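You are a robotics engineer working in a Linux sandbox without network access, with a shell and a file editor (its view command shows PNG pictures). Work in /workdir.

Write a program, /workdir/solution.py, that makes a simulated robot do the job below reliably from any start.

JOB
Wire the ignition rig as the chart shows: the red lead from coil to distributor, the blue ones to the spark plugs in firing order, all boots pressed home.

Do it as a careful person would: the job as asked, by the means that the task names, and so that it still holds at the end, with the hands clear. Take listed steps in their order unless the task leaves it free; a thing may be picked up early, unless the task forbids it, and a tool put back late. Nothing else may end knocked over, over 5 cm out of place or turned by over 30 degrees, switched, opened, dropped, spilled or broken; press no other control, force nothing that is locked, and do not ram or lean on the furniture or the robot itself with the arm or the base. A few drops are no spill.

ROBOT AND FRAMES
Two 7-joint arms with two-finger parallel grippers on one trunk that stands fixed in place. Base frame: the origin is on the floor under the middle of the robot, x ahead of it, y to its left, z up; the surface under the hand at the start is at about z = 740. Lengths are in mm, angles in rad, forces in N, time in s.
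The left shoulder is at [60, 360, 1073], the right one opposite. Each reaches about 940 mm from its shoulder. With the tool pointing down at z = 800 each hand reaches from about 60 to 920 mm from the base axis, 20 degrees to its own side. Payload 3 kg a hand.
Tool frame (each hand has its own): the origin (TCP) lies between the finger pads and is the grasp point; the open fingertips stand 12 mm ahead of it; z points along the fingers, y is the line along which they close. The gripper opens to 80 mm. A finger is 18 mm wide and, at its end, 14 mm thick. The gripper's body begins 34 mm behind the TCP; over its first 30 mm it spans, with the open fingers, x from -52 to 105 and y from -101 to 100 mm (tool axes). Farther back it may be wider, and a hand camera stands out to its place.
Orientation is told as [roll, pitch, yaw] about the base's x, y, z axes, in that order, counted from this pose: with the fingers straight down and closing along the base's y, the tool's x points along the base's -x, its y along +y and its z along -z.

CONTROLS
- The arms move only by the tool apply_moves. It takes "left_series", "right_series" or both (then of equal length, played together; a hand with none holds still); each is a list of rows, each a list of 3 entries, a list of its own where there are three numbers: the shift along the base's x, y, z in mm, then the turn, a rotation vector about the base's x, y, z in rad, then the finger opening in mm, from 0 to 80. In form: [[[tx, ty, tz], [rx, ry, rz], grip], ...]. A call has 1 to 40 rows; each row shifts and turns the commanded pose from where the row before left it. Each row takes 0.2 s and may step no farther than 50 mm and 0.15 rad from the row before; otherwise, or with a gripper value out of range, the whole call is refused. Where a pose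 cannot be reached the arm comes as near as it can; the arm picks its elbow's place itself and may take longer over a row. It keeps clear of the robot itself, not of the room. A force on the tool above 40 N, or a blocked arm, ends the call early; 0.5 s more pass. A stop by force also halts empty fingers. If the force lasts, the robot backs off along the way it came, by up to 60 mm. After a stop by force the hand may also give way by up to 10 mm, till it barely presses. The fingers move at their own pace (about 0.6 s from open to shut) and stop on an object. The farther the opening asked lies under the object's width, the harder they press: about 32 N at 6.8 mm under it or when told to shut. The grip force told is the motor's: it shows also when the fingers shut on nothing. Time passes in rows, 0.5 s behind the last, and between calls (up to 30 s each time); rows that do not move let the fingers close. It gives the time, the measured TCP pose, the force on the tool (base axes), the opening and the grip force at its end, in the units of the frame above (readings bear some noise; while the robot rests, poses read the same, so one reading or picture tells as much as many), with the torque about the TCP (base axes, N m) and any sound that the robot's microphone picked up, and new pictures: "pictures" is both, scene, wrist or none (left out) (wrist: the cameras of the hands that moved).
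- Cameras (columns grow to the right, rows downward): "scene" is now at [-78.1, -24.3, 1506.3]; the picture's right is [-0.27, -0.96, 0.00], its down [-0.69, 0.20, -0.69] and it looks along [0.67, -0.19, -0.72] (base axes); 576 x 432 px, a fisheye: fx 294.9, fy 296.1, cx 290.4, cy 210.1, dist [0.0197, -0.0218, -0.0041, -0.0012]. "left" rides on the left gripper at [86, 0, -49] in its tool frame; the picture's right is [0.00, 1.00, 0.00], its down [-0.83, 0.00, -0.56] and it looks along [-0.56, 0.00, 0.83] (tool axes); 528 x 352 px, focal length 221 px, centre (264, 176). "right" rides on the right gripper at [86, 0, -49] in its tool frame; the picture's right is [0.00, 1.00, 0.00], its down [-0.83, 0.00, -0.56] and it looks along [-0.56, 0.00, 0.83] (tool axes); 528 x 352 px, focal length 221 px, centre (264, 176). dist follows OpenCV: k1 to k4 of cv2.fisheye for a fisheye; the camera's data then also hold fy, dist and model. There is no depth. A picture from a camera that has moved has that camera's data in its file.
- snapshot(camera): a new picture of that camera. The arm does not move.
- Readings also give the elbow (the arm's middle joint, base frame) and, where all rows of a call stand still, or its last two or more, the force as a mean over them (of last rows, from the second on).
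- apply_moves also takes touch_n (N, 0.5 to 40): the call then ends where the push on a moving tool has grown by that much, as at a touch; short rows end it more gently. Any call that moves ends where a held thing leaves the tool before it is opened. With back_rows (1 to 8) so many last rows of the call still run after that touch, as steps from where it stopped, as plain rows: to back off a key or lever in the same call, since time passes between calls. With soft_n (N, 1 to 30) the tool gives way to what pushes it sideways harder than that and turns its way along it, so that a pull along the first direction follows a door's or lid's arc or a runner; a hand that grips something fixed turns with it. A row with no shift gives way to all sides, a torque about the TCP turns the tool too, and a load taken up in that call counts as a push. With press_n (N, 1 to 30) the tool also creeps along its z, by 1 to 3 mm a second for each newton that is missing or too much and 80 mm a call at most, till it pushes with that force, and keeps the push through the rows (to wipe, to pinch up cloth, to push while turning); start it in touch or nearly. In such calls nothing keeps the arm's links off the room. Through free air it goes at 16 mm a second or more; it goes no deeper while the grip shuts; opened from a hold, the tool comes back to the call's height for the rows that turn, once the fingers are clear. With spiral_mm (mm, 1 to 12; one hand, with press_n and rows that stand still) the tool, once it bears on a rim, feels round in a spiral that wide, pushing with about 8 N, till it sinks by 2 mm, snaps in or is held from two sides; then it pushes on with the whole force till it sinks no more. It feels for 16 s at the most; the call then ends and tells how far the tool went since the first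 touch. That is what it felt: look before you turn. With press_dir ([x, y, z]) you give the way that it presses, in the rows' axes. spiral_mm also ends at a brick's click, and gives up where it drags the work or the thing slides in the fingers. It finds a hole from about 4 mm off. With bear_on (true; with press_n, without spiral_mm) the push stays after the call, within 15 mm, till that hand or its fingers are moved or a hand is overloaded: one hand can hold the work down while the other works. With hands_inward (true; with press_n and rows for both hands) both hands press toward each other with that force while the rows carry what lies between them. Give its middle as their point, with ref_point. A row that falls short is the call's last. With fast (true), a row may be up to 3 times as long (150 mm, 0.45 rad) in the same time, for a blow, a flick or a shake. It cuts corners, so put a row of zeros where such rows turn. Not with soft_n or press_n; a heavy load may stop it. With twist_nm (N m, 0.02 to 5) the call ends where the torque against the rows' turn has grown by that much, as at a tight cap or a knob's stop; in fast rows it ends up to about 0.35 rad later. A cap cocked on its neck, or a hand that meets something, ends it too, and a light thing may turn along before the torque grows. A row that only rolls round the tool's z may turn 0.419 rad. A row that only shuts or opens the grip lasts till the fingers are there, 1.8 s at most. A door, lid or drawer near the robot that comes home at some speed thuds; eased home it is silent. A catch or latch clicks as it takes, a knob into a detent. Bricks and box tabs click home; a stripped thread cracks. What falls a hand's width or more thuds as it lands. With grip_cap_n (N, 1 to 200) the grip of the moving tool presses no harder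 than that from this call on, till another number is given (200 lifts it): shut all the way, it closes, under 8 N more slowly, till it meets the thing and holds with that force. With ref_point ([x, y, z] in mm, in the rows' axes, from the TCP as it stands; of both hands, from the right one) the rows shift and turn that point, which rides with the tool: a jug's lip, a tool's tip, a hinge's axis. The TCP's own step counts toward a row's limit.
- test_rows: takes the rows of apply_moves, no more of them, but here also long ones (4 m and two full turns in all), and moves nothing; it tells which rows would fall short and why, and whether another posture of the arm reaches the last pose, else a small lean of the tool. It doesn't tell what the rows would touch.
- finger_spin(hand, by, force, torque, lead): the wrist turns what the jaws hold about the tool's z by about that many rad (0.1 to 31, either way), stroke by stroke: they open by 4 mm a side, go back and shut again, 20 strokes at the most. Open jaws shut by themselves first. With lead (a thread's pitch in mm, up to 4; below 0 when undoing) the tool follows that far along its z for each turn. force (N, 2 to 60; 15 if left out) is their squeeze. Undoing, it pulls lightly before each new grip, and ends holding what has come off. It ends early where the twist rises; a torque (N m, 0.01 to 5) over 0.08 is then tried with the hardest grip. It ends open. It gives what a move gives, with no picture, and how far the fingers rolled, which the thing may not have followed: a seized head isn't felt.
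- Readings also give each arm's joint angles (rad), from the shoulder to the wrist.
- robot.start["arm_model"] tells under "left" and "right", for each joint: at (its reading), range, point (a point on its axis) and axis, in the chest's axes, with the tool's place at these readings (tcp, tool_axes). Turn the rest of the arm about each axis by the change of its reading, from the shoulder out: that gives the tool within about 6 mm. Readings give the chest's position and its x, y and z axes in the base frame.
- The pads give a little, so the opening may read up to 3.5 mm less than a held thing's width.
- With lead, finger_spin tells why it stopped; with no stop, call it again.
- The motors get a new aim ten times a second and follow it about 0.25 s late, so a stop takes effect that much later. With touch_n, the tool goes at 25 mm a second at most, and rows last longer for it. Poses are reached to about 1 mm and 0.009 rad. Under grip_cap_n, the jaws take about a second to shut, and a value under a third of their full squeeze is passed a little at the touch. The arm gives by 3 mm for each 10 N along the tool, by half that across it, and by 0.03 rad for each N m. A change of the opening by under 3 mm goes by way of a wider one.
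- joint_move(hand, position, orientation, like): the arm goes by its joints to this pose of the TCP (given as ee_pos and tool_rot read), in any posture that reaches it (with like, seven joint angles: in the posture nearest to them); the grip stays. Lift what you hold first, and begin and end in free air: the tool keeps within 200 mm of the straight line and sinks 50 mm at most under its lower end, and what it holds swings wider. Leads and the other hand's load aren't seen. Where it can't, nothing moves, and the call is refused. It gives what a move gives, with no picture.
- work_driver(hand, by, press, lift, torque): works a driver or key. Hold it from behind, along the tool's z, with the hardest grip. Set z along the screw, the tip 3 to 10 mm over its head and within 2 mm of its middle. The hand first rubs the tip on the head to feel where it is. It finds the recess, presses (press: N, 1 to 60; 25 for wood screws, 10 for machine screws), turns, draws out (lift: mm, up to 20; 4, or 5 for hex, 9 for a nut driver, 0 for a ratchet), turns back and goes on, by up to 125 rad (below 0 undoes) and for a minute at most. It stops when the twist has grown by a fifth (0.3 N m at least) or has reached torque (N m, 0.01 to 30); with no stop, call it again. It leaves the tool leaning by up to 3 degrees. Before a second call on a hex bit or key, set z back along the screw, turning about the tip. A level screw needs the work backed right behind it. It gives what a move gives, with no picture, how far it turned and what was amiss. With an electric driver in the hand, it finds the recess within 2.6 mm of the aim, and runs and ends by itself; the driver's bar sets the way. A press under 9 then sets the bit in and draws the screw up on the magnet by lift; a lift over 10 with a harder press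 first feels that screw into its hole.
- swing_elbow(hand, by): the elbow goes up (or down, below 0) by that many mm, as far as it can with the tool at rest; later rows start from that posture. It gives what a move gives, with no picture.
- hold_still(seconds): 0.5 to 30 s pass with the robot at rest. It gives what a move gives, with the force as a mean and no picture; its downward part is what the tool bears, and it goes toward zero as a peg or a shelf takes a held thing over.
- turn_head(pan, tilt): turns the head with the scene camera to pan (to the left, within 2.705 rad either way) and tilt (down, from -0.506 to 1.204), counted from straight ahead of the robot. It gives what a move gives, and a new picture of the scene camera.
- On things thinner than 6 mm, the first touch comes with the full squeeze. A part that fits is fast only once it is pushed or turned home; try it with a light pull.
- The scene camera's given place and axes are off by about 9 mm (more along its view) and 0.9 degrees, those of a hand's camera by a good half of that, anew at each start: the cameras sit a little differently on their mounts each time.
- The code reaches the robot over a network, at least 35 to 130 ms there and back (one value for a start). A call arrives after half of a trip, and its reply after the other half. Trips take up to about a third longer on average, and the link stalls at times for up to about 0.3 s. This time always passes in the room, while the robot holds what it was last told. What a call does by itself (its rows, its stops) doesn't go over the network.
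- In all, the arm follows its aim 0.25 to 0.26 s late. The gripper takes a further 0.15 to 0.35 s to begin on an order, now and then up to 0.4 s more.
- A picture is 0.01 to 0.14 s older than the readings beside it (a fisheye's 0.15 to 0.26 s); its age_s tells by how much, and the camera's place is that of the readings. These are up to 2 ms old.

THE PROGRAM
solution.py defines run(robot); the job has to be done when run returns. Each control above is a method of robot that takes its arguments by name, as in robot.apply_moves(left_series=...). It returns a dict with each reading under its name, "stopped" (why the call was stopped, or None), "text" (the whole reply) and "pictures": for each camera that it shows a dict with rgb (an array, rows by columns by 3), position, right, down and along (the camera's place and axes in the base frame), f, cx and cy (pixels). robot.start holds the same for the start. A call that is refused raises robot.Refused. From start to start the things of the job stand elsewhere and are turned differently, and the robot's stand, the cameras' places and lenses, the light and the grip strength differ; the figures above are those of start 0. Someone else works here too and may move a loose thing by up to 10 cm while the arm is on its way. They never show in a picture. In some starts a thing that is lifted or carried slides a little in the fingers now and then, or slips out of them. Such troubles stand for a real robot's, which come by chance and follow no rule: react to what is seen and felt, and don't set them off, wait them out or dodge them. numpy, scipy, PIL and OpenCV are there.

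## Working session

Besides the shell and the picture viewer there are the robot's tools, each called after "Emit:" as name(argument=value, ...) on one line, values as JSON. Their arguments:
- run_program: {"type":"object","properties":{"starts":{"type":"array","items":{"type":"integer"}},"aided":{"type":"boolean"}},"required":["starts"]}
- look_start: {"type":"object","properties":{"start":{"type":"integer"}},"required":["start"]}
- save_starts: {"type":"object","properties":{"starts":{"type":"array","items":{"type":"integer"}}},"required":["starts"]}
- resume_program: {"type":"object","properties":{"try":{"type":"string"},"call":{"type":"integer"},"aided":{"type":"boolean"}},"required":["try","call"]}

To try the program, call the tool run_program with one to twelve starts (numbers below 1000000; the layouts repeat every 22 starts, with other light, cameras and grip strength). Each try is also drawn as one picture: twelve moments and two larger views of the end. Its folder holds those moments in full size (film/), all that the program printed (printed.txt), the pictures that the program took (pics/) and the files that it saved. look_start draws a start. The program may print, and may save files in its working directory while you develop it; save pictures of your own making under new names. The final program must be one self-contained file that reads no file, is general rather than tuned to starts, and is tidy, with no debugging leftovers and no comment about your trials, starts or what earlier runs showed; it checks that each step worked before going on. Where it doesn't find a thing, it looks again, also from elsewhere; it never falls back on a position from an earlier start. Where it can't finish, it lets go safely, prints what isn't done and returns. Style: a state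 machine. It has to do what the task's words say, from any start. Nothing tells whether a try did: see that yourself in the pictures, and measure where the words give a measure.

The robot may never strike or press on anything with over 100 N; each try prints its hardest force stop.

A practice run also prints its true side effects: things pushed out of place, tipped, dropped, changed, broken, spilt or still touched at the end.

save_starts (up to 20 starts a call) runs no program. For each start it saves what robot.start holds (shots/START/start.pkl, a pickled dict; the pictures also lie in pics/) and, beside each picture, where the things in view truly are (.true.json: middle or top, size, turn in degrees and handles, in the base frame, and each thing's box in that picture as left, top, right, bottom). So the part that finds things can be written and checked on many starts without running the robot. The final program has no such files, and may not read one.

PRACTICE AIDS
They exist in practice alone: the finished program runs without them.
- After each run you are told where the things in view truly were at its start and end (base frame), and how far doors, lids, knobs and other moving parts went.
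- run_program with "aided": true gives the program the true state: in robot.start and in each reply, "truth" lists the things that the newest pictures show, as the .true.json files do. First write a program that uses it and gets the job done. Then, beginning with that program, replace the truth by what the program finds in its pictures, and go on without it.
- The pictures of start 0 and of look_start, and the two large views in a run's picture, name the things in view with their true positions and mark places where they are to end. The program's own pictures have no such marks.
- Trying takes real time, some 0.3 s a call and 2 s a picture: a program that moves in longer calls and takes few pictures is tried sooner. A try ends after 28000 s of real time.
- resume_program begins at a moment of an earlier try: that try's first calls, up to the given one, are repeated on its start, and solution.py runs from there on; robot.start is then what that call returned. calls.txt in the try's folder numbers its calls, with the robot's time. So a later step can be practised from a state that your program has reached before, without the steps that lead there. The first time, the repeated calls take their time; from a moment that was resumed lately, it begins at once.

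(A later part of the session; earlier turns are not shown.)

Emit:
run_program(starts=[0,1,2,4,5,7,9,12], aided=true)

```text
start 0: the program ran to its end; ended at 1291 s after 942 calls; force stops 0; side effects: none; picture: runs/020_start0/film.png
truly, at the start (base frame, mm): blue ignition lead middle [499.0, 115.0, 744.0]; black tower boot middle [635.0, 128.0, 749.0], turned -71.0 degrees; orange plug boot middle [608.0, 188.0, 748.0], turned -71.0 degrees; blue ignition lead middle [431.0, 33.0, 747.0]; black tower boot middle [559.0, 16.0, 755.0], turned 72.0 degrees; orange plug boot middle [554.0, 37.0, 750.0], turned 103.0 degrees; blue ignition lead middle [429.0, -164.0, 746.0]; black tower boot middle [564.0, -164.0, 749.0], turned -77.0 degrees; orange plug boot middle [547.0, -114.0, 748.0], turned -81.0 degrees; blue ignition lead middle [424.0, -233.0, 746.0]; black tower boot middle [543.0, -297.0, 749.0], turned -106.0 degrees; orange plug boot middle [546.0, -263.0, 749.0], turned -118.0 degrees; red ignition lead middle [544.0, -403.0, 744.0]; black tower boot middle [649.0, -486.0, 749.0], turned -114.0 degrees; black tower boot middle [676.0, -426.0, 749.0], turned -114.0 degrees; wiring chart middle [853.0, -12.0, 873.0], turned -88.0 degrees
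truly, at the end (base frame, mm): blue ignition lead middle [438.0, -81.0, 760.0]; black tower boot middle [419.0, -245.0, 749.0], turned -171.0 degrees; orange plug boot middle [610.0, -73.0, 785.0], turned -90.0 degrees; blue ignition lead middle [486.0, -13.0, 781.0]; black tower boot middle [587.0, -89.0, 795.0], turned 47.0 degrees; orange plug boot middle [610.0, -27.0, 785.0], turned 90.0 degrees; blue ignition lead middle [439.0, 23.0, 758.0]; black tower boot middle [413.0, -137.0, 751.0], turned -169.0 degrees; orange plug boot middle [610.0, 19.0, 785.0], turned -90.0 degrees; blue ignition lead middle [396.0, -21.0, 745.0]; black tower boot middle [525.0, -25.0, 751.0], turned 79.0 degrees; orange plug boot middle [515.0, 9.0, 749.0], turned 113.0 degrees; red ignition lead middle [550.0, -244.0, 864.0]; black tower boot middle [657.0, -210.0, 860.0], turned 177.0 degrees; black tower boot middle [617.0, -329.0, 785.0], turned -92.0 degrees
Not done: plug 1 to the near left tower; plug 3 to the far left tower; plug 4 to the far right tower
sim 1291 real 1334 cpu 102 setbacks 5 errands 12

start 1: the program ran to its end; ended at 943 s after 678 calls; force stops 0; side effects: none; picture: runs/020_start1/film.png
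truly, at the start (base frame, mm): blue ignition lead middle [289.0, 136.0, 744.0]; black tower boot middle [424.0, 158.0, 749.0], turned -67.0 degrees; orange plug boot middle [392.0, 216.0, 748.0], turned -67.0 degrees; blue ignition lead middle [308.0, -26.0, 746.0]; black tower boot middle [447.0, -34.0, 749.0], turned -78.0 degrees; orange plug boot middle [418.0, 50.0, 750.0], turned -71.0 degrees; blue ignition lead middle [423.0, 37.0, 744.0]; black tower boot middle [540.0, -34.0, 749.0], turned -108.0 degrees; orange plug boot middle [553.0, 31.0, 748.0], turned -108.0 degrees; blue ignition lead middle [398.0, -218.0, 746.0]; black tower boot middle [530.0, -187.0, 749.0], turned -64.0 degrees; orange plug boot middle [499.0, -136.0, 748.0], turned -65.0 degrees; red ignition lead middle [436.0, -283.0, 747.0]; black tower boot middle [533.0, -376.0, 749.0], turned -122.0 degrees; black tower boot middle [557.0, -329.0, 750.0], turned -124.0 degrees; wiring chart middle [794.0, 55.0, 873.0], turned -97.0 degrees
truly, at the end (base frame, mm): blue ignition lead middle [346.0, 202.0, 744.0]; black tower boot middle [470.0, 132.0, 749.0], turned -108.0 degrees; orange plug boot middle [477.0, 239.0, 748.0], turned -89.0 degrees; blue ignition lead middle [490.0, 442.0, 744.0]; black tower boot middle [604.0, 509.0, 749.0], turned -47.0 degrees; orange plug boot middle [586.0, 525.0, 748.0], turned -62.0 degrees; blue ignition lead middle [478.0, 349.0, 744.0]; black tower boot middle [600.0, 399.0, 749.0], turned -56.0 degrees; orange plug boot middle [585.0, 417.0, 748.0], turned -68.0 degrees; blue ignition lead middle [427.0, 238.0, 746.0]; black tower boot middle [562.0, 193.0, 749.0], turned -94.0 degrees; orange plug boot middle [547.0, 309.0, 748.0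], turned -74.0 degrees; red ignition lead middle [408.0, -242.0, 755.0]; black tower boot middle [436.0, -395.0, 754.0], turned -159.0 degrees; black tower boot middle [567.0, -229.0, 785.0], turned -92.0 degrees
Not done: coil to the centre tower; plug 1 to the near left tower; plug 3 to the far left tower; plu
sim 943 real 1236 cpu 73 setbacks 5 errands 12

start 2: the program ran to its end; ended at 1500 s after 1056 calls; force stops 0; side effects: none; picture: runs/020_start2/film.png
truly, at the start (base frame, mm): blue ignition lead middle [332.0, 336.0, 744.0]; black tower boot middle [419.0, 231.0, 749.0], turned -127.0 degrees; orange plug boot middle [453.0, 288.0, 748.0], turned -127.0 degrees; blue ignition lead middle [391.0, 133.0, 744.0]; black tower boot middle [524.0, 101.0, 749.0], turned -90.0 degrees; orange plug boot middle [517.0, 167.0, 748.0], turned -90.0 degrees; blue ignition lead middle [327.0, 11.0, 744.0]; black tower boot middle [459.0, -22.0, 749.0], turned -90.0 degrees; orange plug boot middle [453.0, 44.0, 748.0], turned -90.0 degrees; blue ignition lead middle [386.0, -114.0, 744.0]; black tower boot middle [518.0, -149.0, 749.0], turned -91.0 degrees; orange plug boot middle [513.0, -83.0, 748.0], turned -91.0 degrees; red ignition lead middle [446.0, -316.0, 744.0]; black tower boot middle [580.0, -308.0, 749.0], turned -72.0 degrees; black tower boot middle [560.0, -245.0, 749.0], turned -72.0 degrees; wiring chart middle [800.0, 78.0, 873.0], turned -87.0 degrees
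truly, at the end (base frame, mm): blue ignition lead middle [476.0, 508.0, 744.0]; black tower boot middle [601.0, 555.0, 749.0], turned -60.0 degrees; orange plug boot middle [584.0, 571.0, 748.0], turned -71.0 degrees; blue ignition lead middle [390.0, 167.0, 755.0]; black tower boot middle [371.0, 5.0, 749.0], turned -168.0 degrees; orange plug boot middle [560.0, 169.0, 785.0], turned -90.0 degrees; blue ignition lead middle [393.0, 74.0, 757.0]; black tower boot middle [379.0, -87.0, 749.0], turned -168.0 degrees; orange plug boot middle [560.0, 77.0, 785.0], turned -90.0 degrees; blue ignition lead middle [383.0, 128.0, 758.0]; black tower boot middle [350.0, -29.0, 749.0], turned -167.0 degrees; orange plug boot middle [560.0, 123.0, 785.0], turned -90.0 degrees; red ignition lead middle [499.0, -97.0, 865.0]; black tower boot middle [607.0, -60.0, 861.0], turned 176.0 degrees; black tower boot middle [567.0, -180.0, 785.0], turned -90.0 degrees
Not done: plug 1 to the near left tower; plug 3 to the far left tower; plug 4 to the far right tower
sim 1500 real 1532 cpu 116 setbacks 3 errands 19

start 4: the program ran to its end; ended at 1466 s after 1078 calls; force stops 2, the hardest at 45 N; side effects: none; picture: runs/020_start4/film.png
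truly, at the start (base frame, mm): blue ignition lead middle [660.0, 331.0, 744.0]; black tower boot middle [758.0, 235.0, 749.0], turned -121.0 degrees; orange plug boot middle [786.0, 295.0, 748.0], turned -121.0 degrees; blue ignition lead middle [450.0, 117.0, 744.0]; black tower boot middle [563.0, 40.0, 749.0], turned -111.0 degrees; orange plug boot middle [580.0, 104.0, 748.0], turned -111.0 degrees; blue ignition lead middle [522.0, -42.0, 744.0]; black tower boot middle [659.0, -52.0, 749.0], turned -81.0 degrees; orange plug boot middle [641.0, 12.0, 748.0], turned -81.0 degrees; blue ignition lead middle [505.0, -174.0, 744.0]; black tower boot middle [640.0, -196.0, 749.0], turned -86.0 degrees; orange plug boot middle [628.0, -131.0, 748.0], turned -86.0 degrees; red ignition lead middle [541.0, -375.0, 744.0]; black tower boot middle [672.0, -350.0, 749.0], turned -65.0 degrees; black tower boot middle [644.0, -290.0, 749.0], turned -65.0 degrees; wiring chart middle [944.0, 48.0, 873.0], turned -94.0 degrees
truly, at the end (base frame, mm): blue ignition lead middle [659.0, -18.0, 881.0]; black tower boot middle [779.0, -87.0, 860.0], turned -3.0 degrees; orange plug boot middle [710.0, 73.0, 785.0], turned -90.0 degrees; blue ignition lead middle [658.0, -61.0, 869.0]; black tower boot middle [779.0, -132.0, 860.0], turned 169.0 degrees; orange plug boot middle [710.0, 27.0, 785.0], turned -90.0 degrees; blue ignition lead middle [549.0, 109.0, 755.0]; black tower boot middle [566.0, -47.0, 749.0], turned -156.0 degrees; orange plug boot middle [710.0, 119.0, 785.0], turned -90.0 degrees; blue ignition lead middle [639.0, 35.0, 878.0]; black tower boot middle [733.0, -87.0, 862.0], turned -15.0 degrees; orange plug boot middle [710.0, 164.0, 785.0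], turned -88.0 degrees; red ignition lead middle [650.0, -144.0, 863.0]; black tower boot middle [757.0, -110.0, 860.0], turned 175.0 degrees; black tower boot middle [717.0, -230.0, 785.0], turned -90.0 degrees
Not done: plug 2 to the near right tower
sim 1466 real 1518 cpu 86 setbacks 3 errands 19

start 5: the program ran to its end; ended at 1504 s after 1126 calls; force stops 0; side effects: none; picture: runs/020_start5/film.png
truly, at the start (base frame, mm): blue ignition lead middle [504.0, 182.0, 746.0]; black tower boot middle [636.0, 169.0, 749.0], turned -83.0 degrees; orange plug boot middle [630.0, 204.0, 748.0], turned -93.0 degrees; blue ignition lead middle [531.0, 120.0, 747.0]; black tower boot middle [607.0, 8.0, 749.0], turned -134.0 degrees; orange plug boot middle [629.0, 40.0, 749.0], turned -142.0 degrees; blue ignition lead middle [438.0, -88.0, 744.0]; black tower boot middle [571.0, -122.0, 749.0], turned -91.0 degrees; orange plug boot middle [565.0, -56.0, 748.0], turned -91.0 degrees; blue ignition lead middle [451.0, -245.0, 744.0]; black tower boot middle [588.0, -251.0, 749.0], turned -79.0 degrees; orange plug boot middle [568.0, -188.0, 748.0], turned -79.0 degrees; red ignition lead middle [501.0, -395.0, 744.0]; black tower boot middle [631.0, -362.0, 749.0], turned -62.0 degrees; black tower boot middle [600.0, -304.0, 749.0], turned -62.0 degrees; car battery middle [910.0, -550.0, 835.0], turned -96.0 degrees
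truly, at the end (base frame, mm): blue ignition lead middle [577.0, 302.0, 744.0]; black tower boot middle [700.0, 352.0, 749.0], turned -58.0 degrees; orange plug boot middle [684.0, 368.0, 748.0], turned -68.0 degrees; blue ignition lead middle [585.0, 393.0, 744.0]; black tower boot middle [706.0, 448.0, 749.0], turned -53.0 degrees; orange plug boot middle [685.0, 471.0, 748.0], turned -66.0 degrees; blue ignition lead middle [496.0, 60.0, 754.0]; black tower boot middle [505.0, -98.0, 749.0], turned -159.0 degrees; orange plug boot middle [660.0, 69.0, 785.0], turned -90.0 degrees; blue ignition lead middle [493.0, -29.0, 757.0]; black tower boot middle [493.0, -188.0, 749.0], turned -162.0 degrees; orange plug boot middle [660.0, -23.0, 785.0], turned -90.0 degrees; red ignition lead middle [600.0, -193.0, 864.0]; black tower boot middle [707.0, -160.0, 860.0], turned 176.0 degrees; black tower boot middle [667.0, -280.0, 785.0], turned -91.0 degrees
Not done: plug 1 to the near left tower; plug 3 to the far left tower; plug 4 to the far right tower
sim 1504 real 1479 cpu 104 setbacks 3 errands 19

start 7: the program ran to its end; ended at 1455 s after 1100 calls; force stops 0; side effects: none; picture: runs/020_start7/film.png
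truly, at the start (base frame, mm): blue ignition lead middle [450.0, 146.0, 744.0]; black tower boot middle [584.0, 120.0, 749.0], turned -87.0 degrees; orange plug boot middle [574.0, 186.0, 748.0], turned -87.0 degrees; blue ignition lead middle [382.0, -37.0, 745.0]; black tower boot middle [490.0, -133.0, 756.0], turned -117.0 degrees; orange plug boot middle [520.0, -14.0, 748.0], turned -97.0 degrees; blue ignition lead middle [533.0, -83.0, 744.0]; black tower boot middle [668.0, -67.0, 749.0], turned -71.0 degrees; orange plug boot middle [644.0, -17.0, 748.0], turned -73.0 degrees; blue ignition lead middle [481.0, -247.0, 744.0]; black tower boot middle [615.0, -220.0, 749.0], turned -67.0 degrees; orange plug boot middle [583.0, -168.0, 748.0], turned -67.0 degrees; red ignition lead middle [477.0, -375.0, 746.0]; black tower boot middle [595.0, -415.0, 750.0], turned 64.0 degrees; black tower boot middle [605.0, -380.0, 749.0], turned 95.0 degrees
truly, at the end (base frame, mm): blue ignition lead middle [487.0, 40.0, 756.0]; black tower boot middle [460.0, -134.0, 757.0], turned -177.0 degrees; orange plug boot middle [660.0, 69.0, 785.0], turned -90.0 degrees; blue ignition lead middle [489.0, -30.0, 759.0]; black tower boot middle [466.0, -195.0, 749.0], turned -175.0 degrees; orange plug boot middle [660.0, -23.0, 785.0], turned -90.0 degrees; blue ignition lead middle [576.0, 411.0, 744.0]; black tower boot middle [702.0, 453.0, 749.0], turned -63.0 degrees; orange plug boot middle [686.0, 469.0, 748.0], turned -73.0 degrees; blue ignition lead middle [481.0, 21.0, 758.0]; black tower boot middle [430.0, -143.0, 749.0], turned 179.0 degrees; orange plug boot middle [660.0, 23.0, 785.0], turned -90.0 degrees; red ignition lead middle [602.0, -201.0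, 874.0]; black tower boot middle [666.0, -279.0, 785.0], turned 88.0 degrees; black tower boot middle [707.0, -160.0, 860.0], turned -4.0 degrees
Not done: plug 1 to the near left tower; plug 3 to the far left tower; plug 4 to the far right tower
sim 1455 real 1437 cpu 97 setbacks 2 errands 19

start 9: the program ran to its end; ended at 1089 s after 787 calls; force stops 0; side effects: none; picture: runs/020_start9/film.png
truly, at the start (base frame, mm): blue ignition lead middle [453.0, 279.0, 744.0]; black tower boot middle [573.0, 214.0, 749.0], turned -105.0 degrees; orange plug boot middle [583.0, 279.0, 748.0], turned -105.0 degrees; blue ignition lead middle [417.0, 107.0, 746.0]; black tower boot middle [553.0, 103.0, 749.0], turned -80.0 degrees; orange plug boot middle [534.0, 162.0, 748.0], turned -78.0 degrees; blue ignition lead middle [400.0, 65.0, 751.0]; black tower boot middle [445.0, -54.0, 750.0], turned 12.0 degrees; orange plug boot middle [476.0, -33.0, 749.0], turned 45.0 degrees; blue ignition lead middle [427.0, -123.0, 744.0]; black tower boot middle [559.0, -158.0, 749.0], turned -91.0 degrees; orange plug boot middle [553.0, -92.0, 748.0], turned -91.0 degrees; red ignition lead middle [481.0, -284.0, 744.0]; black tower boot middle [614.0, -284.0, 749.0], turned -76.0 degrees; black tower boot middle [598.0, -220.0, 749.0], turned -76.0 degrees; wiring chart middle [862.0, 128.0, 873.0], turned -88.0 degrees
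truly, at the end (base frame, mm): blue ignition lead middle [444.0, 74.0, 756.0]; black tower boot middle [443.0, -83.0, 749.0], turned -162.0 degrees; orange plug boot middle [610.0, 77.0, 785.0], turned -90.0 degrees; blue ignition lead middle [381.0, 178.0, 753.0]; black tower boot middle [210.0, 122.0, 637.0], turned 146.0 degrees; orange plug boot middle [610.0, 169.0, 785.0], turned -90.0 degrees; blue ignition lead middle [509.0, 551.0, 749.0]; black tower boot middle [568.0, 422.0, 750.0], turned -144.0 degrees; orange plug boot middle [615.0, 480.0, 759.0], turned -140.0 degrees; blue ignition lead middle [523.0, 490.0, 744.0]; black tower boot middle [663.0, 467.0, 749.0], turned -84.0 degrees; orange plug boot middle [636.0, 567.0, 748.0], turned -72.0 degrees; red ignition lead middle [550.0, -93.0, 864.0]; black tower boot middle [657.0, -60.0, 860.0], turned 178.0 degrees; black tower boot middle [617.0, -180.0, 785.0], turned -90.0 degrees
Not done: plug 1 to the near left tower; plug 3 to the far left tower; plug 4 to the far right tower
sim 1089 real 1151 cpu 98 setbacks 5 errands 12

start 12: the program ran to its end; ended at 1457 s after 1123 calls; force stops 0; side effects: none; picture: runs/020_start12/film.png
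truly, at the start (base frame, mm): blue ignition lead middle [559.0, 184.0, 744.0]; black tower boot middle [691.0, 223.0, 749.0], turned -61.0 degrees; orange plug boot middle [650.0, 276.0, 748.0], turned -60.0 degrees; blue ignition lead middle [466.0, 135.0, 747.0]; black tower boot middle [563.0, 35.0, 749.0], turned -123.0 degrees; orange plug boot middle [589.0, 100.0, 750.0], turned -121.0 degrees; blue ignition lead middle [523.0, 30.0, 746.0]; black tower boot middle [654.0, -16.0, 749.0], turned -91.0 degrees; orange plug boot middle [648.0, 50.0, 748.0], turned -93.0 degrees; blue ignition lead middle [489.0, -130.0, 744.0]; black tower boot middle [624.0, -156.0, 749.0], turned -87.0 degrees; orange plug boot middle [613.0, -90.0, 748.0], turned -87.0 degrees; red ignition lead middle [521.0, -317.0, 744.0]; black tower boot middle [655.0, -315.0, 749.0], turned -75.0 degrees; black tower boot middle [638.0, -251.0, 749.0], turned -75.0 degrees; wiring chart middle [910.0, 19.0, 873.0], turned -88.0 degrees
truly, at the end (base frame, mm): blue ignition lead middle [574.0, 460.0, 744.0]; black tower boot middle [699.0, 506.0, 749.0], turned -60.0 degrees; orange plug boot middle [683.0, 522.0, 748.0], turned -71.0 degrees; blue ignition lead middle [501.0, 115.0, 756.0]; black tower boot middle [525.0, -36.0, 749.0], turned -153.0 degrees; orange plug boot middle [660.0, 119.0, 785.0], turned -90.0 degrees; blue ignition lead middle [500.0, 28.0, 757.0]; black tower boot middle [510.0, -130.0, 749.0], turned -156.0 degrees; orange plug boot middle [660.0, 27.0, 785.0], turned -90.0 degrees; blue ignition lead middle [488.0, 60.0, 757.0]; black tower boot middle [484.0, -101.0, 749.0], turned -159.0 degrees; orange plug boot middle [660.0, 73.0, 785.0],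 turned -90.0 degrees; red ignition lead middle [600.0, -144.0, 864.0]; black tower boot middle [707.0, -110.0, 860.0], turned 176.0 degrees; black tower boot middle [667.0, -230.0, 785.0], turned -91.0 degrees
Not done: plug 1 to the near left tower; plug 3 to the far left tower; plug 4 to the far right tower
sim 1456 real 1462 cpu 88 setbacks 1 errands 19
```

```bash
cd /workdir && wc -l src/*.py dev_hook.py lib.py && cat src/10_head.py src/20_kin.py src/30_things.py
```

```text
  111 src/10_head.py
   81 src/20_kin.py
  195 src/30_things.py
  124 src/40_view.py
  182 src/45_scene.py
  199 src/50_arm.py
  178 src/60_errands.py
  304 src/70_job.py
   73 dev_hook.py
   73 lib.py
 1520 total
"""Wires the ignition rig: red lead from coil to distributor, blue leads as the chart shows.

Lengths are in mm, angles in rad, forces in N, all in the robot's base frame unless named otherwise.
"""
import heapq
import itertools
from collections import Counter
from dataclasses import dataclass, replace
from enum import Enum, auto
from functools import cached_property

import cv2
import numpy as np
from scipy.ndimage import gaussian_filter1d
from scipy.optimize import least_squares, linear_sum_assignment
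from scipy.spatial import cKDTree
from scipy.spatial.distance import cdist
from scipy.spatial.transform import Rotation

TABLE = 740.0
CLEAR = TABLE + 340  # a hand at this height passes over everything on the table
UP = np.array([0.0, 0.0, 1.0])
SIDE = {"left": 1, "right": -1}


class Setback(Exception):
    """A step did not work; the state machine looks again and tries anew."""


# ---------------------------------------------------------------- geometry

def norm(v):
    return np.linalg.norm(v, axis=-1)


def unit(v):
    v = np.asarray(v, float)
    return v / np.maximum(norm(v), 1e-9)[..., None]


def ramp(value, low, high):
    return np.clip((value - low) / (high - low), 0, 1)


def level(angle):
    """The level direction at this angle from the base's x."""
    return np.array([np.cos(angle), np.sin(angle), 0.0])


def turn(rotvec):
    return Rotation.from_rotvec(rotvec).as_matrix()


def rotvec(matrix):
    return Rotation.from_matrix(matrix).as_rotvec()


def across(v, axis):
    """The part of v at right angles to a unit axis."""
    return v - np.sum(v * axis, -1, keepdims=True) * axis


@dataclass
class Pose:
    """A place and axes. On a route, the hand may pitch by `slack` to suit the arm."""
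    p: np.ndarray
    R: np.ndarray
    slack: float = 0.0

    def shifted(self, by, slack=0.0):
        return Pose(self.p + by, self.R, slack)

    def at_height(self, z, slack=0.0):
        return self.shifted(UP * (z - self.p[2]), slack)

    def world(self, local):
        return np.asarray(local) @ self.R.T + self.p

    def local(self, world):
        return (np.asarray(world) - self.p) @ self.R

    def toward(self, other, share):
        return Pose(self.p + share * (other.p - self.p), turn(share * rotvec(other.R @ self.R.T)) @ self.R,
                    self.slack + share * (other.slack - self.slack))

    def gap(self, other):
        return norm(other.p - self.p), norm(rotvec(other.R @ self.R.T))


def subdivide(poses, step=35, angle=0.2):
    """The poses after the first, with more between them so that no step is longer than given."""
    out = []
    for a, b in zip(poses, poses[1:]):
        shift, swing = a.gap(b)
        n = int(max(shift / step, swing / angle)) + 1
        out += [a.toward(b, (i + 1) / n) for i in range(n)]
    return out


def grid(*ranges):
    return np.stack(np.meshgrid(*ranges, indexing="ij"), -1).reshape(-1, len(ranges)).astype(float)


def grip_axes(ahead, side, lean):
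    """Tool axes for a hand that holds a rod from `side`, leaning back, with its camera toward `ahead`."""
    side = unit(across(side, ahead))
    x = np.cos(lean) * ahead + np.sin(lean) * side
    z = np.sin(lean) * ahead - np.cos(lean) * side
    return np.column_stack([x, np.cross(z, x), z])


# ---------------------------------------------------------------- arm postures

def angle_about(axis, a, b):
    """The turn about the axis that brings a toward b."""
    a, b = across(a, axis), across(b, axis)
    return np.arctan2(np.cross(a, b) @ axis, np.sum(a * b, -1))


def angles_about_two(outer, inner, a, b, branch):
    """Turns about two crossing axes, the inner one first, that bring a to b, and where there are such."""
    cos = outer @ inner
    s = (b @ outer - cos * (a @ inner)) / (1 - cos ** 2)
    t = (a @ inner - cos * (b @ outer)) / (1 - cos ** 2)
    rest = (1 - s ** 2 - t ** 2 - 2 * s * t * cos) / (1 - cos ** 2)
    between = np.outer(s, outer) + np.outer(t, inner) + np.outer(branch * np.sqrt(np.abs(rest)), np.cross(outer, inner))
    return angle_about(outer, between, b), angle_about(inner, a, between), rest >= 0


class Kinematics:
    """One arm's joints, worked out for many postures at once."""

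    EASY = np.array([0.2, 0.3, 0.0, 1.9, 0.4, 1.1, -1.6])
    WEIGHT = np.array([0.15, 0.1, 0.5, 0.05, 0.12, 0.25, 0.08])

    def __init__(self, model, chest):
        self.at = np.array(model["at"])
        self.low, self.high = np.array(model["range"]).T
        self.points = chest.world(model["point"])
        self.axes = unit(np.array(model["axis"]) @ chest.R.T)
        self.tool = Pose(chest.world(model["tcp"]), chest.R @ np.array(model["tool_axes"]).T)
        self.skew = [np.cross(np.eye(3), axis) for axis in self.axes]

    def spin(self, joint, by):
        K, by = self.skew[joint], by[:, None, None]
        return np.eye(3) + np.sin(by) * K + (1 - np.cos(by)) * (K @ K)

    def forward(self, q):
        """TCP, tool axes and the middles of balls along the arm, for each row of joint angles."""
        R, t, points, axes = np.tile(np.eye(3), (len(q), 1, 1)), np.zeros((len(q), 3)), [], []
        for joint, point in enumerate(self.points):
            points.append(R @ point + t)
            axes.append(R @ self.axes[joint])
            R = R @ self.spin(joint, q[:, joint] - self.at[joint])
            t = points[-1] - R @ point
        tcp, elbow, wrist, flange = R @ self.tool.p + t, points[3], points[4], points[6]
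        balls = [points[2], elbow + 50 * axes[3], elbow - 50 * axes[3], (2 * elbow + wrist) / 3,
                 (elbow + 2 * wrist) / 3, wrist + 55 * axes[5], wrist - 55 * axes[5], flange]
        return tcp, R @ self.tool.R, np.stack(balls, 1)

    def pose(self, q):
        p, R, _ = self.forward(np.array([q]))
        return Pose(p[0], R[0])

    def leeway(self, q):
        return np.minimum(q - self.low, self.high - q)

    def postures(self, pose):
        """All postures that reach the pose: in closed form, for each of many angles of the last joint."""
        last, wrist_branch, shoulder_branch = (a.ravel() for a in np.meshgrid(
            np.arange(self.low[6] + 0.11, self.high[6] - 0.1, 0.025) - self.at[6], (1, -1), (1, -1)))
        shoulder, elbow, wrist, flange = self.points[[0, 3, 4, 6]]
        axes, moved = self.axes, pose.R @ self.tool.R.T
        R = moved @ self.spin(6, -last)
        span = shoulder - (pose.p + moved @ (flange - self.tool.p) + R @ (wrist - flange))
        upper, fore = norm(shoulder - elbow), norm(wrist - elbow)
        cos = (upper ** 2 + fore ** 2 - norm(span) ** 2) / (2 * upper * fore)
        bent = angle_about(axes[3], wrist - elbow, shoulder - elbow)
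        q4 = bent - np.sign(bent) * np.arccos(np.clip(cos, -1, 1))
        seen_from_forearm = unit(elbow + self.spin(3, -q4) @ (shoulder - elbow) - wrist)
        seen_from_hand = unit(np.einsum("nji,nj->ni", R, span))
        q5, q6, wrist_ok = angles_about_two(axes[4], axes[5], seen_from_hand, seen_from_forearm, wrist_branch)
        R = R @ self.spin(5, -q6) @ self.spin(4, -q5) @ self.spin(3, -q4)
        q1, q2, shoulder_ok = angles_about_two(axes[0], axes[1], axes[2], R @ axes[2], shoulder_branch)
        q3 = angle_about(axes[2], axes[3], self.spin(1, -q2) @ self.spin(0, -q1) @ R @ axes[3])
        q = self.low + (np.column_stack([q1, q2, q3, q4, q5, q6, last]) + self.at - self.low) % (2 * np.pi)
        easy = (self.leeway(q).min(1) > 0.1) & (q[:, 3] > 0.6) & (np.abs(q[:, 2]) < 1.6)
        return q[(np.abs(cos) < 1) & wrist_ok & shoulder_ok & easy]

    def strain(self, q):
        """How awkward postures are."""
        return (self.WEIGHT * (q - self.EASY) ** 2 + 5 * np.maximum(0.5 - self.leeway(q), 0) ** 2).sum(-1)


# ---------------------------------------------------------------- the things of the job

CABLE_RADIUS = 3.5
LEAD_LENGTH = 535.0  # from mouth to mouth


@dataclass(frozen=True)
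class Mould:
    """A kind of boot. `hold` and `depth` (how far a post goes in) count from the mouth."""
    colour: str
    radius: float
    length: float
    hold: float
    depth: float


BLACK = Mould("black", 9.0, 36.0, 20.0, 15.5)
ORANGE = Mould("orange", 8.0, 50.0, 25.0, 27.5)


@dataclass(eq=False)
class Boot:
    mould: Mould
    mouth: np.ndarray
    axis: np.ndarray  # out of the mouth
    post: str = None  # what it sits on

    def behind_mouth(self, by):
        return self.mouth - np.multiply.outer(by, self.axis)

    @property
    def middle(self):
        return self.behind_mouth(self.mould.length / 2)

    @property
    def tail(self):
        return self.behind_mouth(self.mould.length)

    def balls(self):
        return balls(self.behind_mouth(np.arange(6, self.mould.length - 6, 5)), self.mould.radius)


@dataclass(eq=False)
class Lead:
    """A lead, taken from one of its ends."""
    colour: str
    boot: Boot
    far_boot: Boot
    path: np.ndarray  # the cable from boot to far_boot

    def reversed(self):
        return Lead(self.colour, self.far_boot, self.boot, self.path[::-1])

    @property
    def posts(self):
        return {self.boot.post, self.far_boot.post} - {None}

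    @property
    def curl(self):
        """1 where the far leg of the lead's loop lies left of the near one, -1 where it lies to the right."""
        ways = np.diff(self.path, axis=0)
        return -np.sign(np.cross(ways[:-1], ways[1:])[:, 2].sum())

    def balls(self):
        """The lead as an obstacle. Where it arches through the air it gives way, so it counts as thinner."""
        give = np.clip(0.3 * (self.path[:, 2] - TABLE - 25), 0, 9)
        return np.vstack([self.boot.balls(), balls(self.path, CABLE_RADIUS - give), self.far_boot.balls()[::-1]])

    def burden(self, other):
        """How surely the other lead lies on this one, from 0 to 1."""
        mine, theirs = self.balls(), other.balls()
        apart = cdist(mine[:, :2], theirs[:, :2])

        def heights(parts, apart):
            """Where two cables run together the views blend them, so their heights are taken from either side."""
            sure = np.flatnonzero((apart.min(1) > 8) | (parts[:, 3] > CABLE_RADIUS))
            return np.interp(np.arange(len(parts)), sure, parts[sure, 2])

        i, j = np.nonzero(apart < np.maximum(mine[:, 3:], theirs[:, 3]) + 2)
        above = heights(theirs, apart.T)[j] - heights(mine, apart)[i]
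        return ramp(above[above < 30], 0.5, 4).max(initial=0)


@dataclass
class Post:
    """A spark plug or tower that takes a boot."""
    name: str
    mould: Mould
    tip: np.ndarray
    axis: np.ndarray  # the way in which the boot is pushed on

    def seated(self):
        return Boot(self.mould, self.tip + self.axis * self.mould.depth, self.axis, self.name)


def balls(points, radius):
    points = np.reshape(points, (-1, 3))
    return np.column_stack([points, np.broadcast_to(radius, len(points))])


def box_skin(low, high, step):
    points = grid(*(np.linspace(a, b, int((b - a) / step) + 2) for a, b in zip(low, high)))
    return balls(points[(np.isclose(points, low) | np.isclose(points, high)).any(1)], 0)


class Rig:
    """The rig's parts. Its frame lies on the table under the distributor, with the plugs pointing along -x."""

    TOWER_HEIGHT = 118.6
    TOWERS = {"centre": (0, 0), "near left": (-22.35, 22.35), "far left": (22.35, 22.35),
              "far right": (22.35, -22.35), "near right": (-22.35, -22.35)}
    PLUGS = {"plug %d" % (i + 1): (-50.0, 274.6 - 46 * i, 45.0) for i in range(4)}
    COIL = (-38.0, -120.5, 45.3)
    NEAR_EDGE, WALL = -352, -595

    def __init__(self, frame):
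        self.frame = frame
        self.ahead = frame.R[:, 0]
        posts = [Post(name, BLACK, frame.world([*at, self.TOWER_HEIGHT]), -UP) for name, at in self.TOWERS.items()]
        posts += [Post(name, ORANGE, frame.world(at), self.ahead) for name, at in self.PLUGS.items()]
        posts.append(Post("coil", BLACK, frame.world(self.COIL), self.ahead))
        self.posts = {post.name: post for post in posts}
        solid = self.solid()
        self.balls = balls(frame.world(solid[:, :3]), solid[:, 3])
        self.tree = cKDTree(self.balls[:, :3])

    def floor(self, points):
        """The height under which nothing lies at these points."""
        x, y, _ = np.moveaxis(self.frame.local(points), -1, 0)
        chart = np.where(np.abs(y - 160) < 270, 4 * np.maximum(x - 30, 0), 0)
        return TABLE + chart - 2 * np.maximum(self.NEAR_EDGE - 10 - x, 0)

    def hand(self, place, degrees, lean, slack=0.0):
        """The pose of a hand that holds a level boot at this place and heading."""
        return Pose(self.frame.world(place), grip_axes(self.heading(degrees), UP, lean), slack)

    def heading(self, degrees):
        return self.frame.R @ level(np.radians(degrees))

    def solid(self):
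        """Balls over the rig, and over the space behind it where the chart and the battery stand."""
        ring = np.array([level(a) for a in np.arange(0, 6.28, 0.2)])
        cap = [ring * 37 + UP * z for z in range(8, 89, 8)] + [ring * r + UP * 88 for r in (12, 25)]
        coil = [ring[:, ::-1] * (22 if x > 30 else 12) + self.COIL + [x, 0, 0] for x in range(28, 150, 8)]
        return np.vstack([
            balls(cap, 6), balls(coil, 6), box_skin((45, -27, 15), (75, 27, 70), 10),
            balls([[*at, z] for at in self.TOWERS.values() for z in (98, 105, 112)], 6.5),
            balls([np.add(at, [x, 0, 0]) for at in (*self.PLUGS.values(), self.COIL) for x in range(6, 46, 6)], 6),
            box_skin((-40, -40, 8), (40, 40, 9), 8), box_skin((-4, 107, 0), (44, 305, 71), 10),
            balls([[62 + 0.5 * z, y, z] for y, z in grid(range(-110, 430, 18), range(0, 271, 18))], 0),
            box_skin((100, -560, 0), (300, -250, 195), 25), box_skin((100, 440, 0), (300, 640, 90), 25)])


# ---------------------------------------------------------------- keeping clear

LINK_RADIUS = 60.0
HAND_BALLS = np.array([[0, 0, -10, 40], [0, 70, -66, 45], [0, -70, -66, 45], [93, 0, -60, 20], [0, 0, -120, 55]])


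def hand_boxes(width):
    """The hand as rounded boxes in the tool frame: middle, half sizes, rounding."""
    boxes = [[0, 0, -49, 17, 95, 10, 5], [0, 0, -84, 24, 92, 14, 8], [-37, 0, -70, 15, 20, 25, 0],
             [93, 0, -60, 0, 0, 0, 18], [55, 0, -68, 25, 4, 0, 8], [0, 0, -145, 0, 0, 5, 52]]
    for side in (1, -1):
        for z, tall, thick in ((2, 10, 7), (-13, 5, 10), (-26, 8, 14)):
            boxes.append([0, side * (width / 2 + thick), z, 9, thick, tall, 0])
    boxes = np.array(boxes, float)
    return boxes[:, :3], boxes[:, 3:6], boxes[:, 6]


class Obstacles:
    """Balls that the robot keeps clear of, beside the table and the wall on its right; `soft` ones where it can."""

    def __init__(self, parts, wall, soft=()):
        self.balls, self.wall = np.vstack(parts), wall
        self.soft = Obstacles(soft, wall) if soft else None
        self.tree = cKDTree(self.balls[:, :3])

    def gap(self, points):
        apart, nearest = self.tree.query(points, distance_upper_bound=200)
        apart = apart - self.balls[np.minimum(nearest, len(self.balls) - 1), 3]
        return np.minimum(apart, np.minimum(points[..., 2] - TABLE, points[..., 1] - self.wall))

    def hand_gap(self, pose, width):
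        """The free space round a hand, up to 60 mm; the table only counts where the hand would touch it."""
        middle, half, rounding = hand_boxes(width)
        least = (pose.world(middle) - half @ np.abs(pose.R.T) - rounding[:, None]).min(0)
        if least[2] < TABLE + 0.3:
            return least[2] - TABLE - 10
        near = self.balls[self.tree.query_ball_point(pose.world([0, 0, -70]), 180)]
        beyond = np.abs(pose.local(near[:, :3])[:, None] - middle) - half
        apart = norm(np.maximum(beyond, 0)) + np.minimum(beyond.max(2), 0) - rounding - near[:, 3:]
        return min(apart.min(initial=60), least[1] - self.wall - 20)
```

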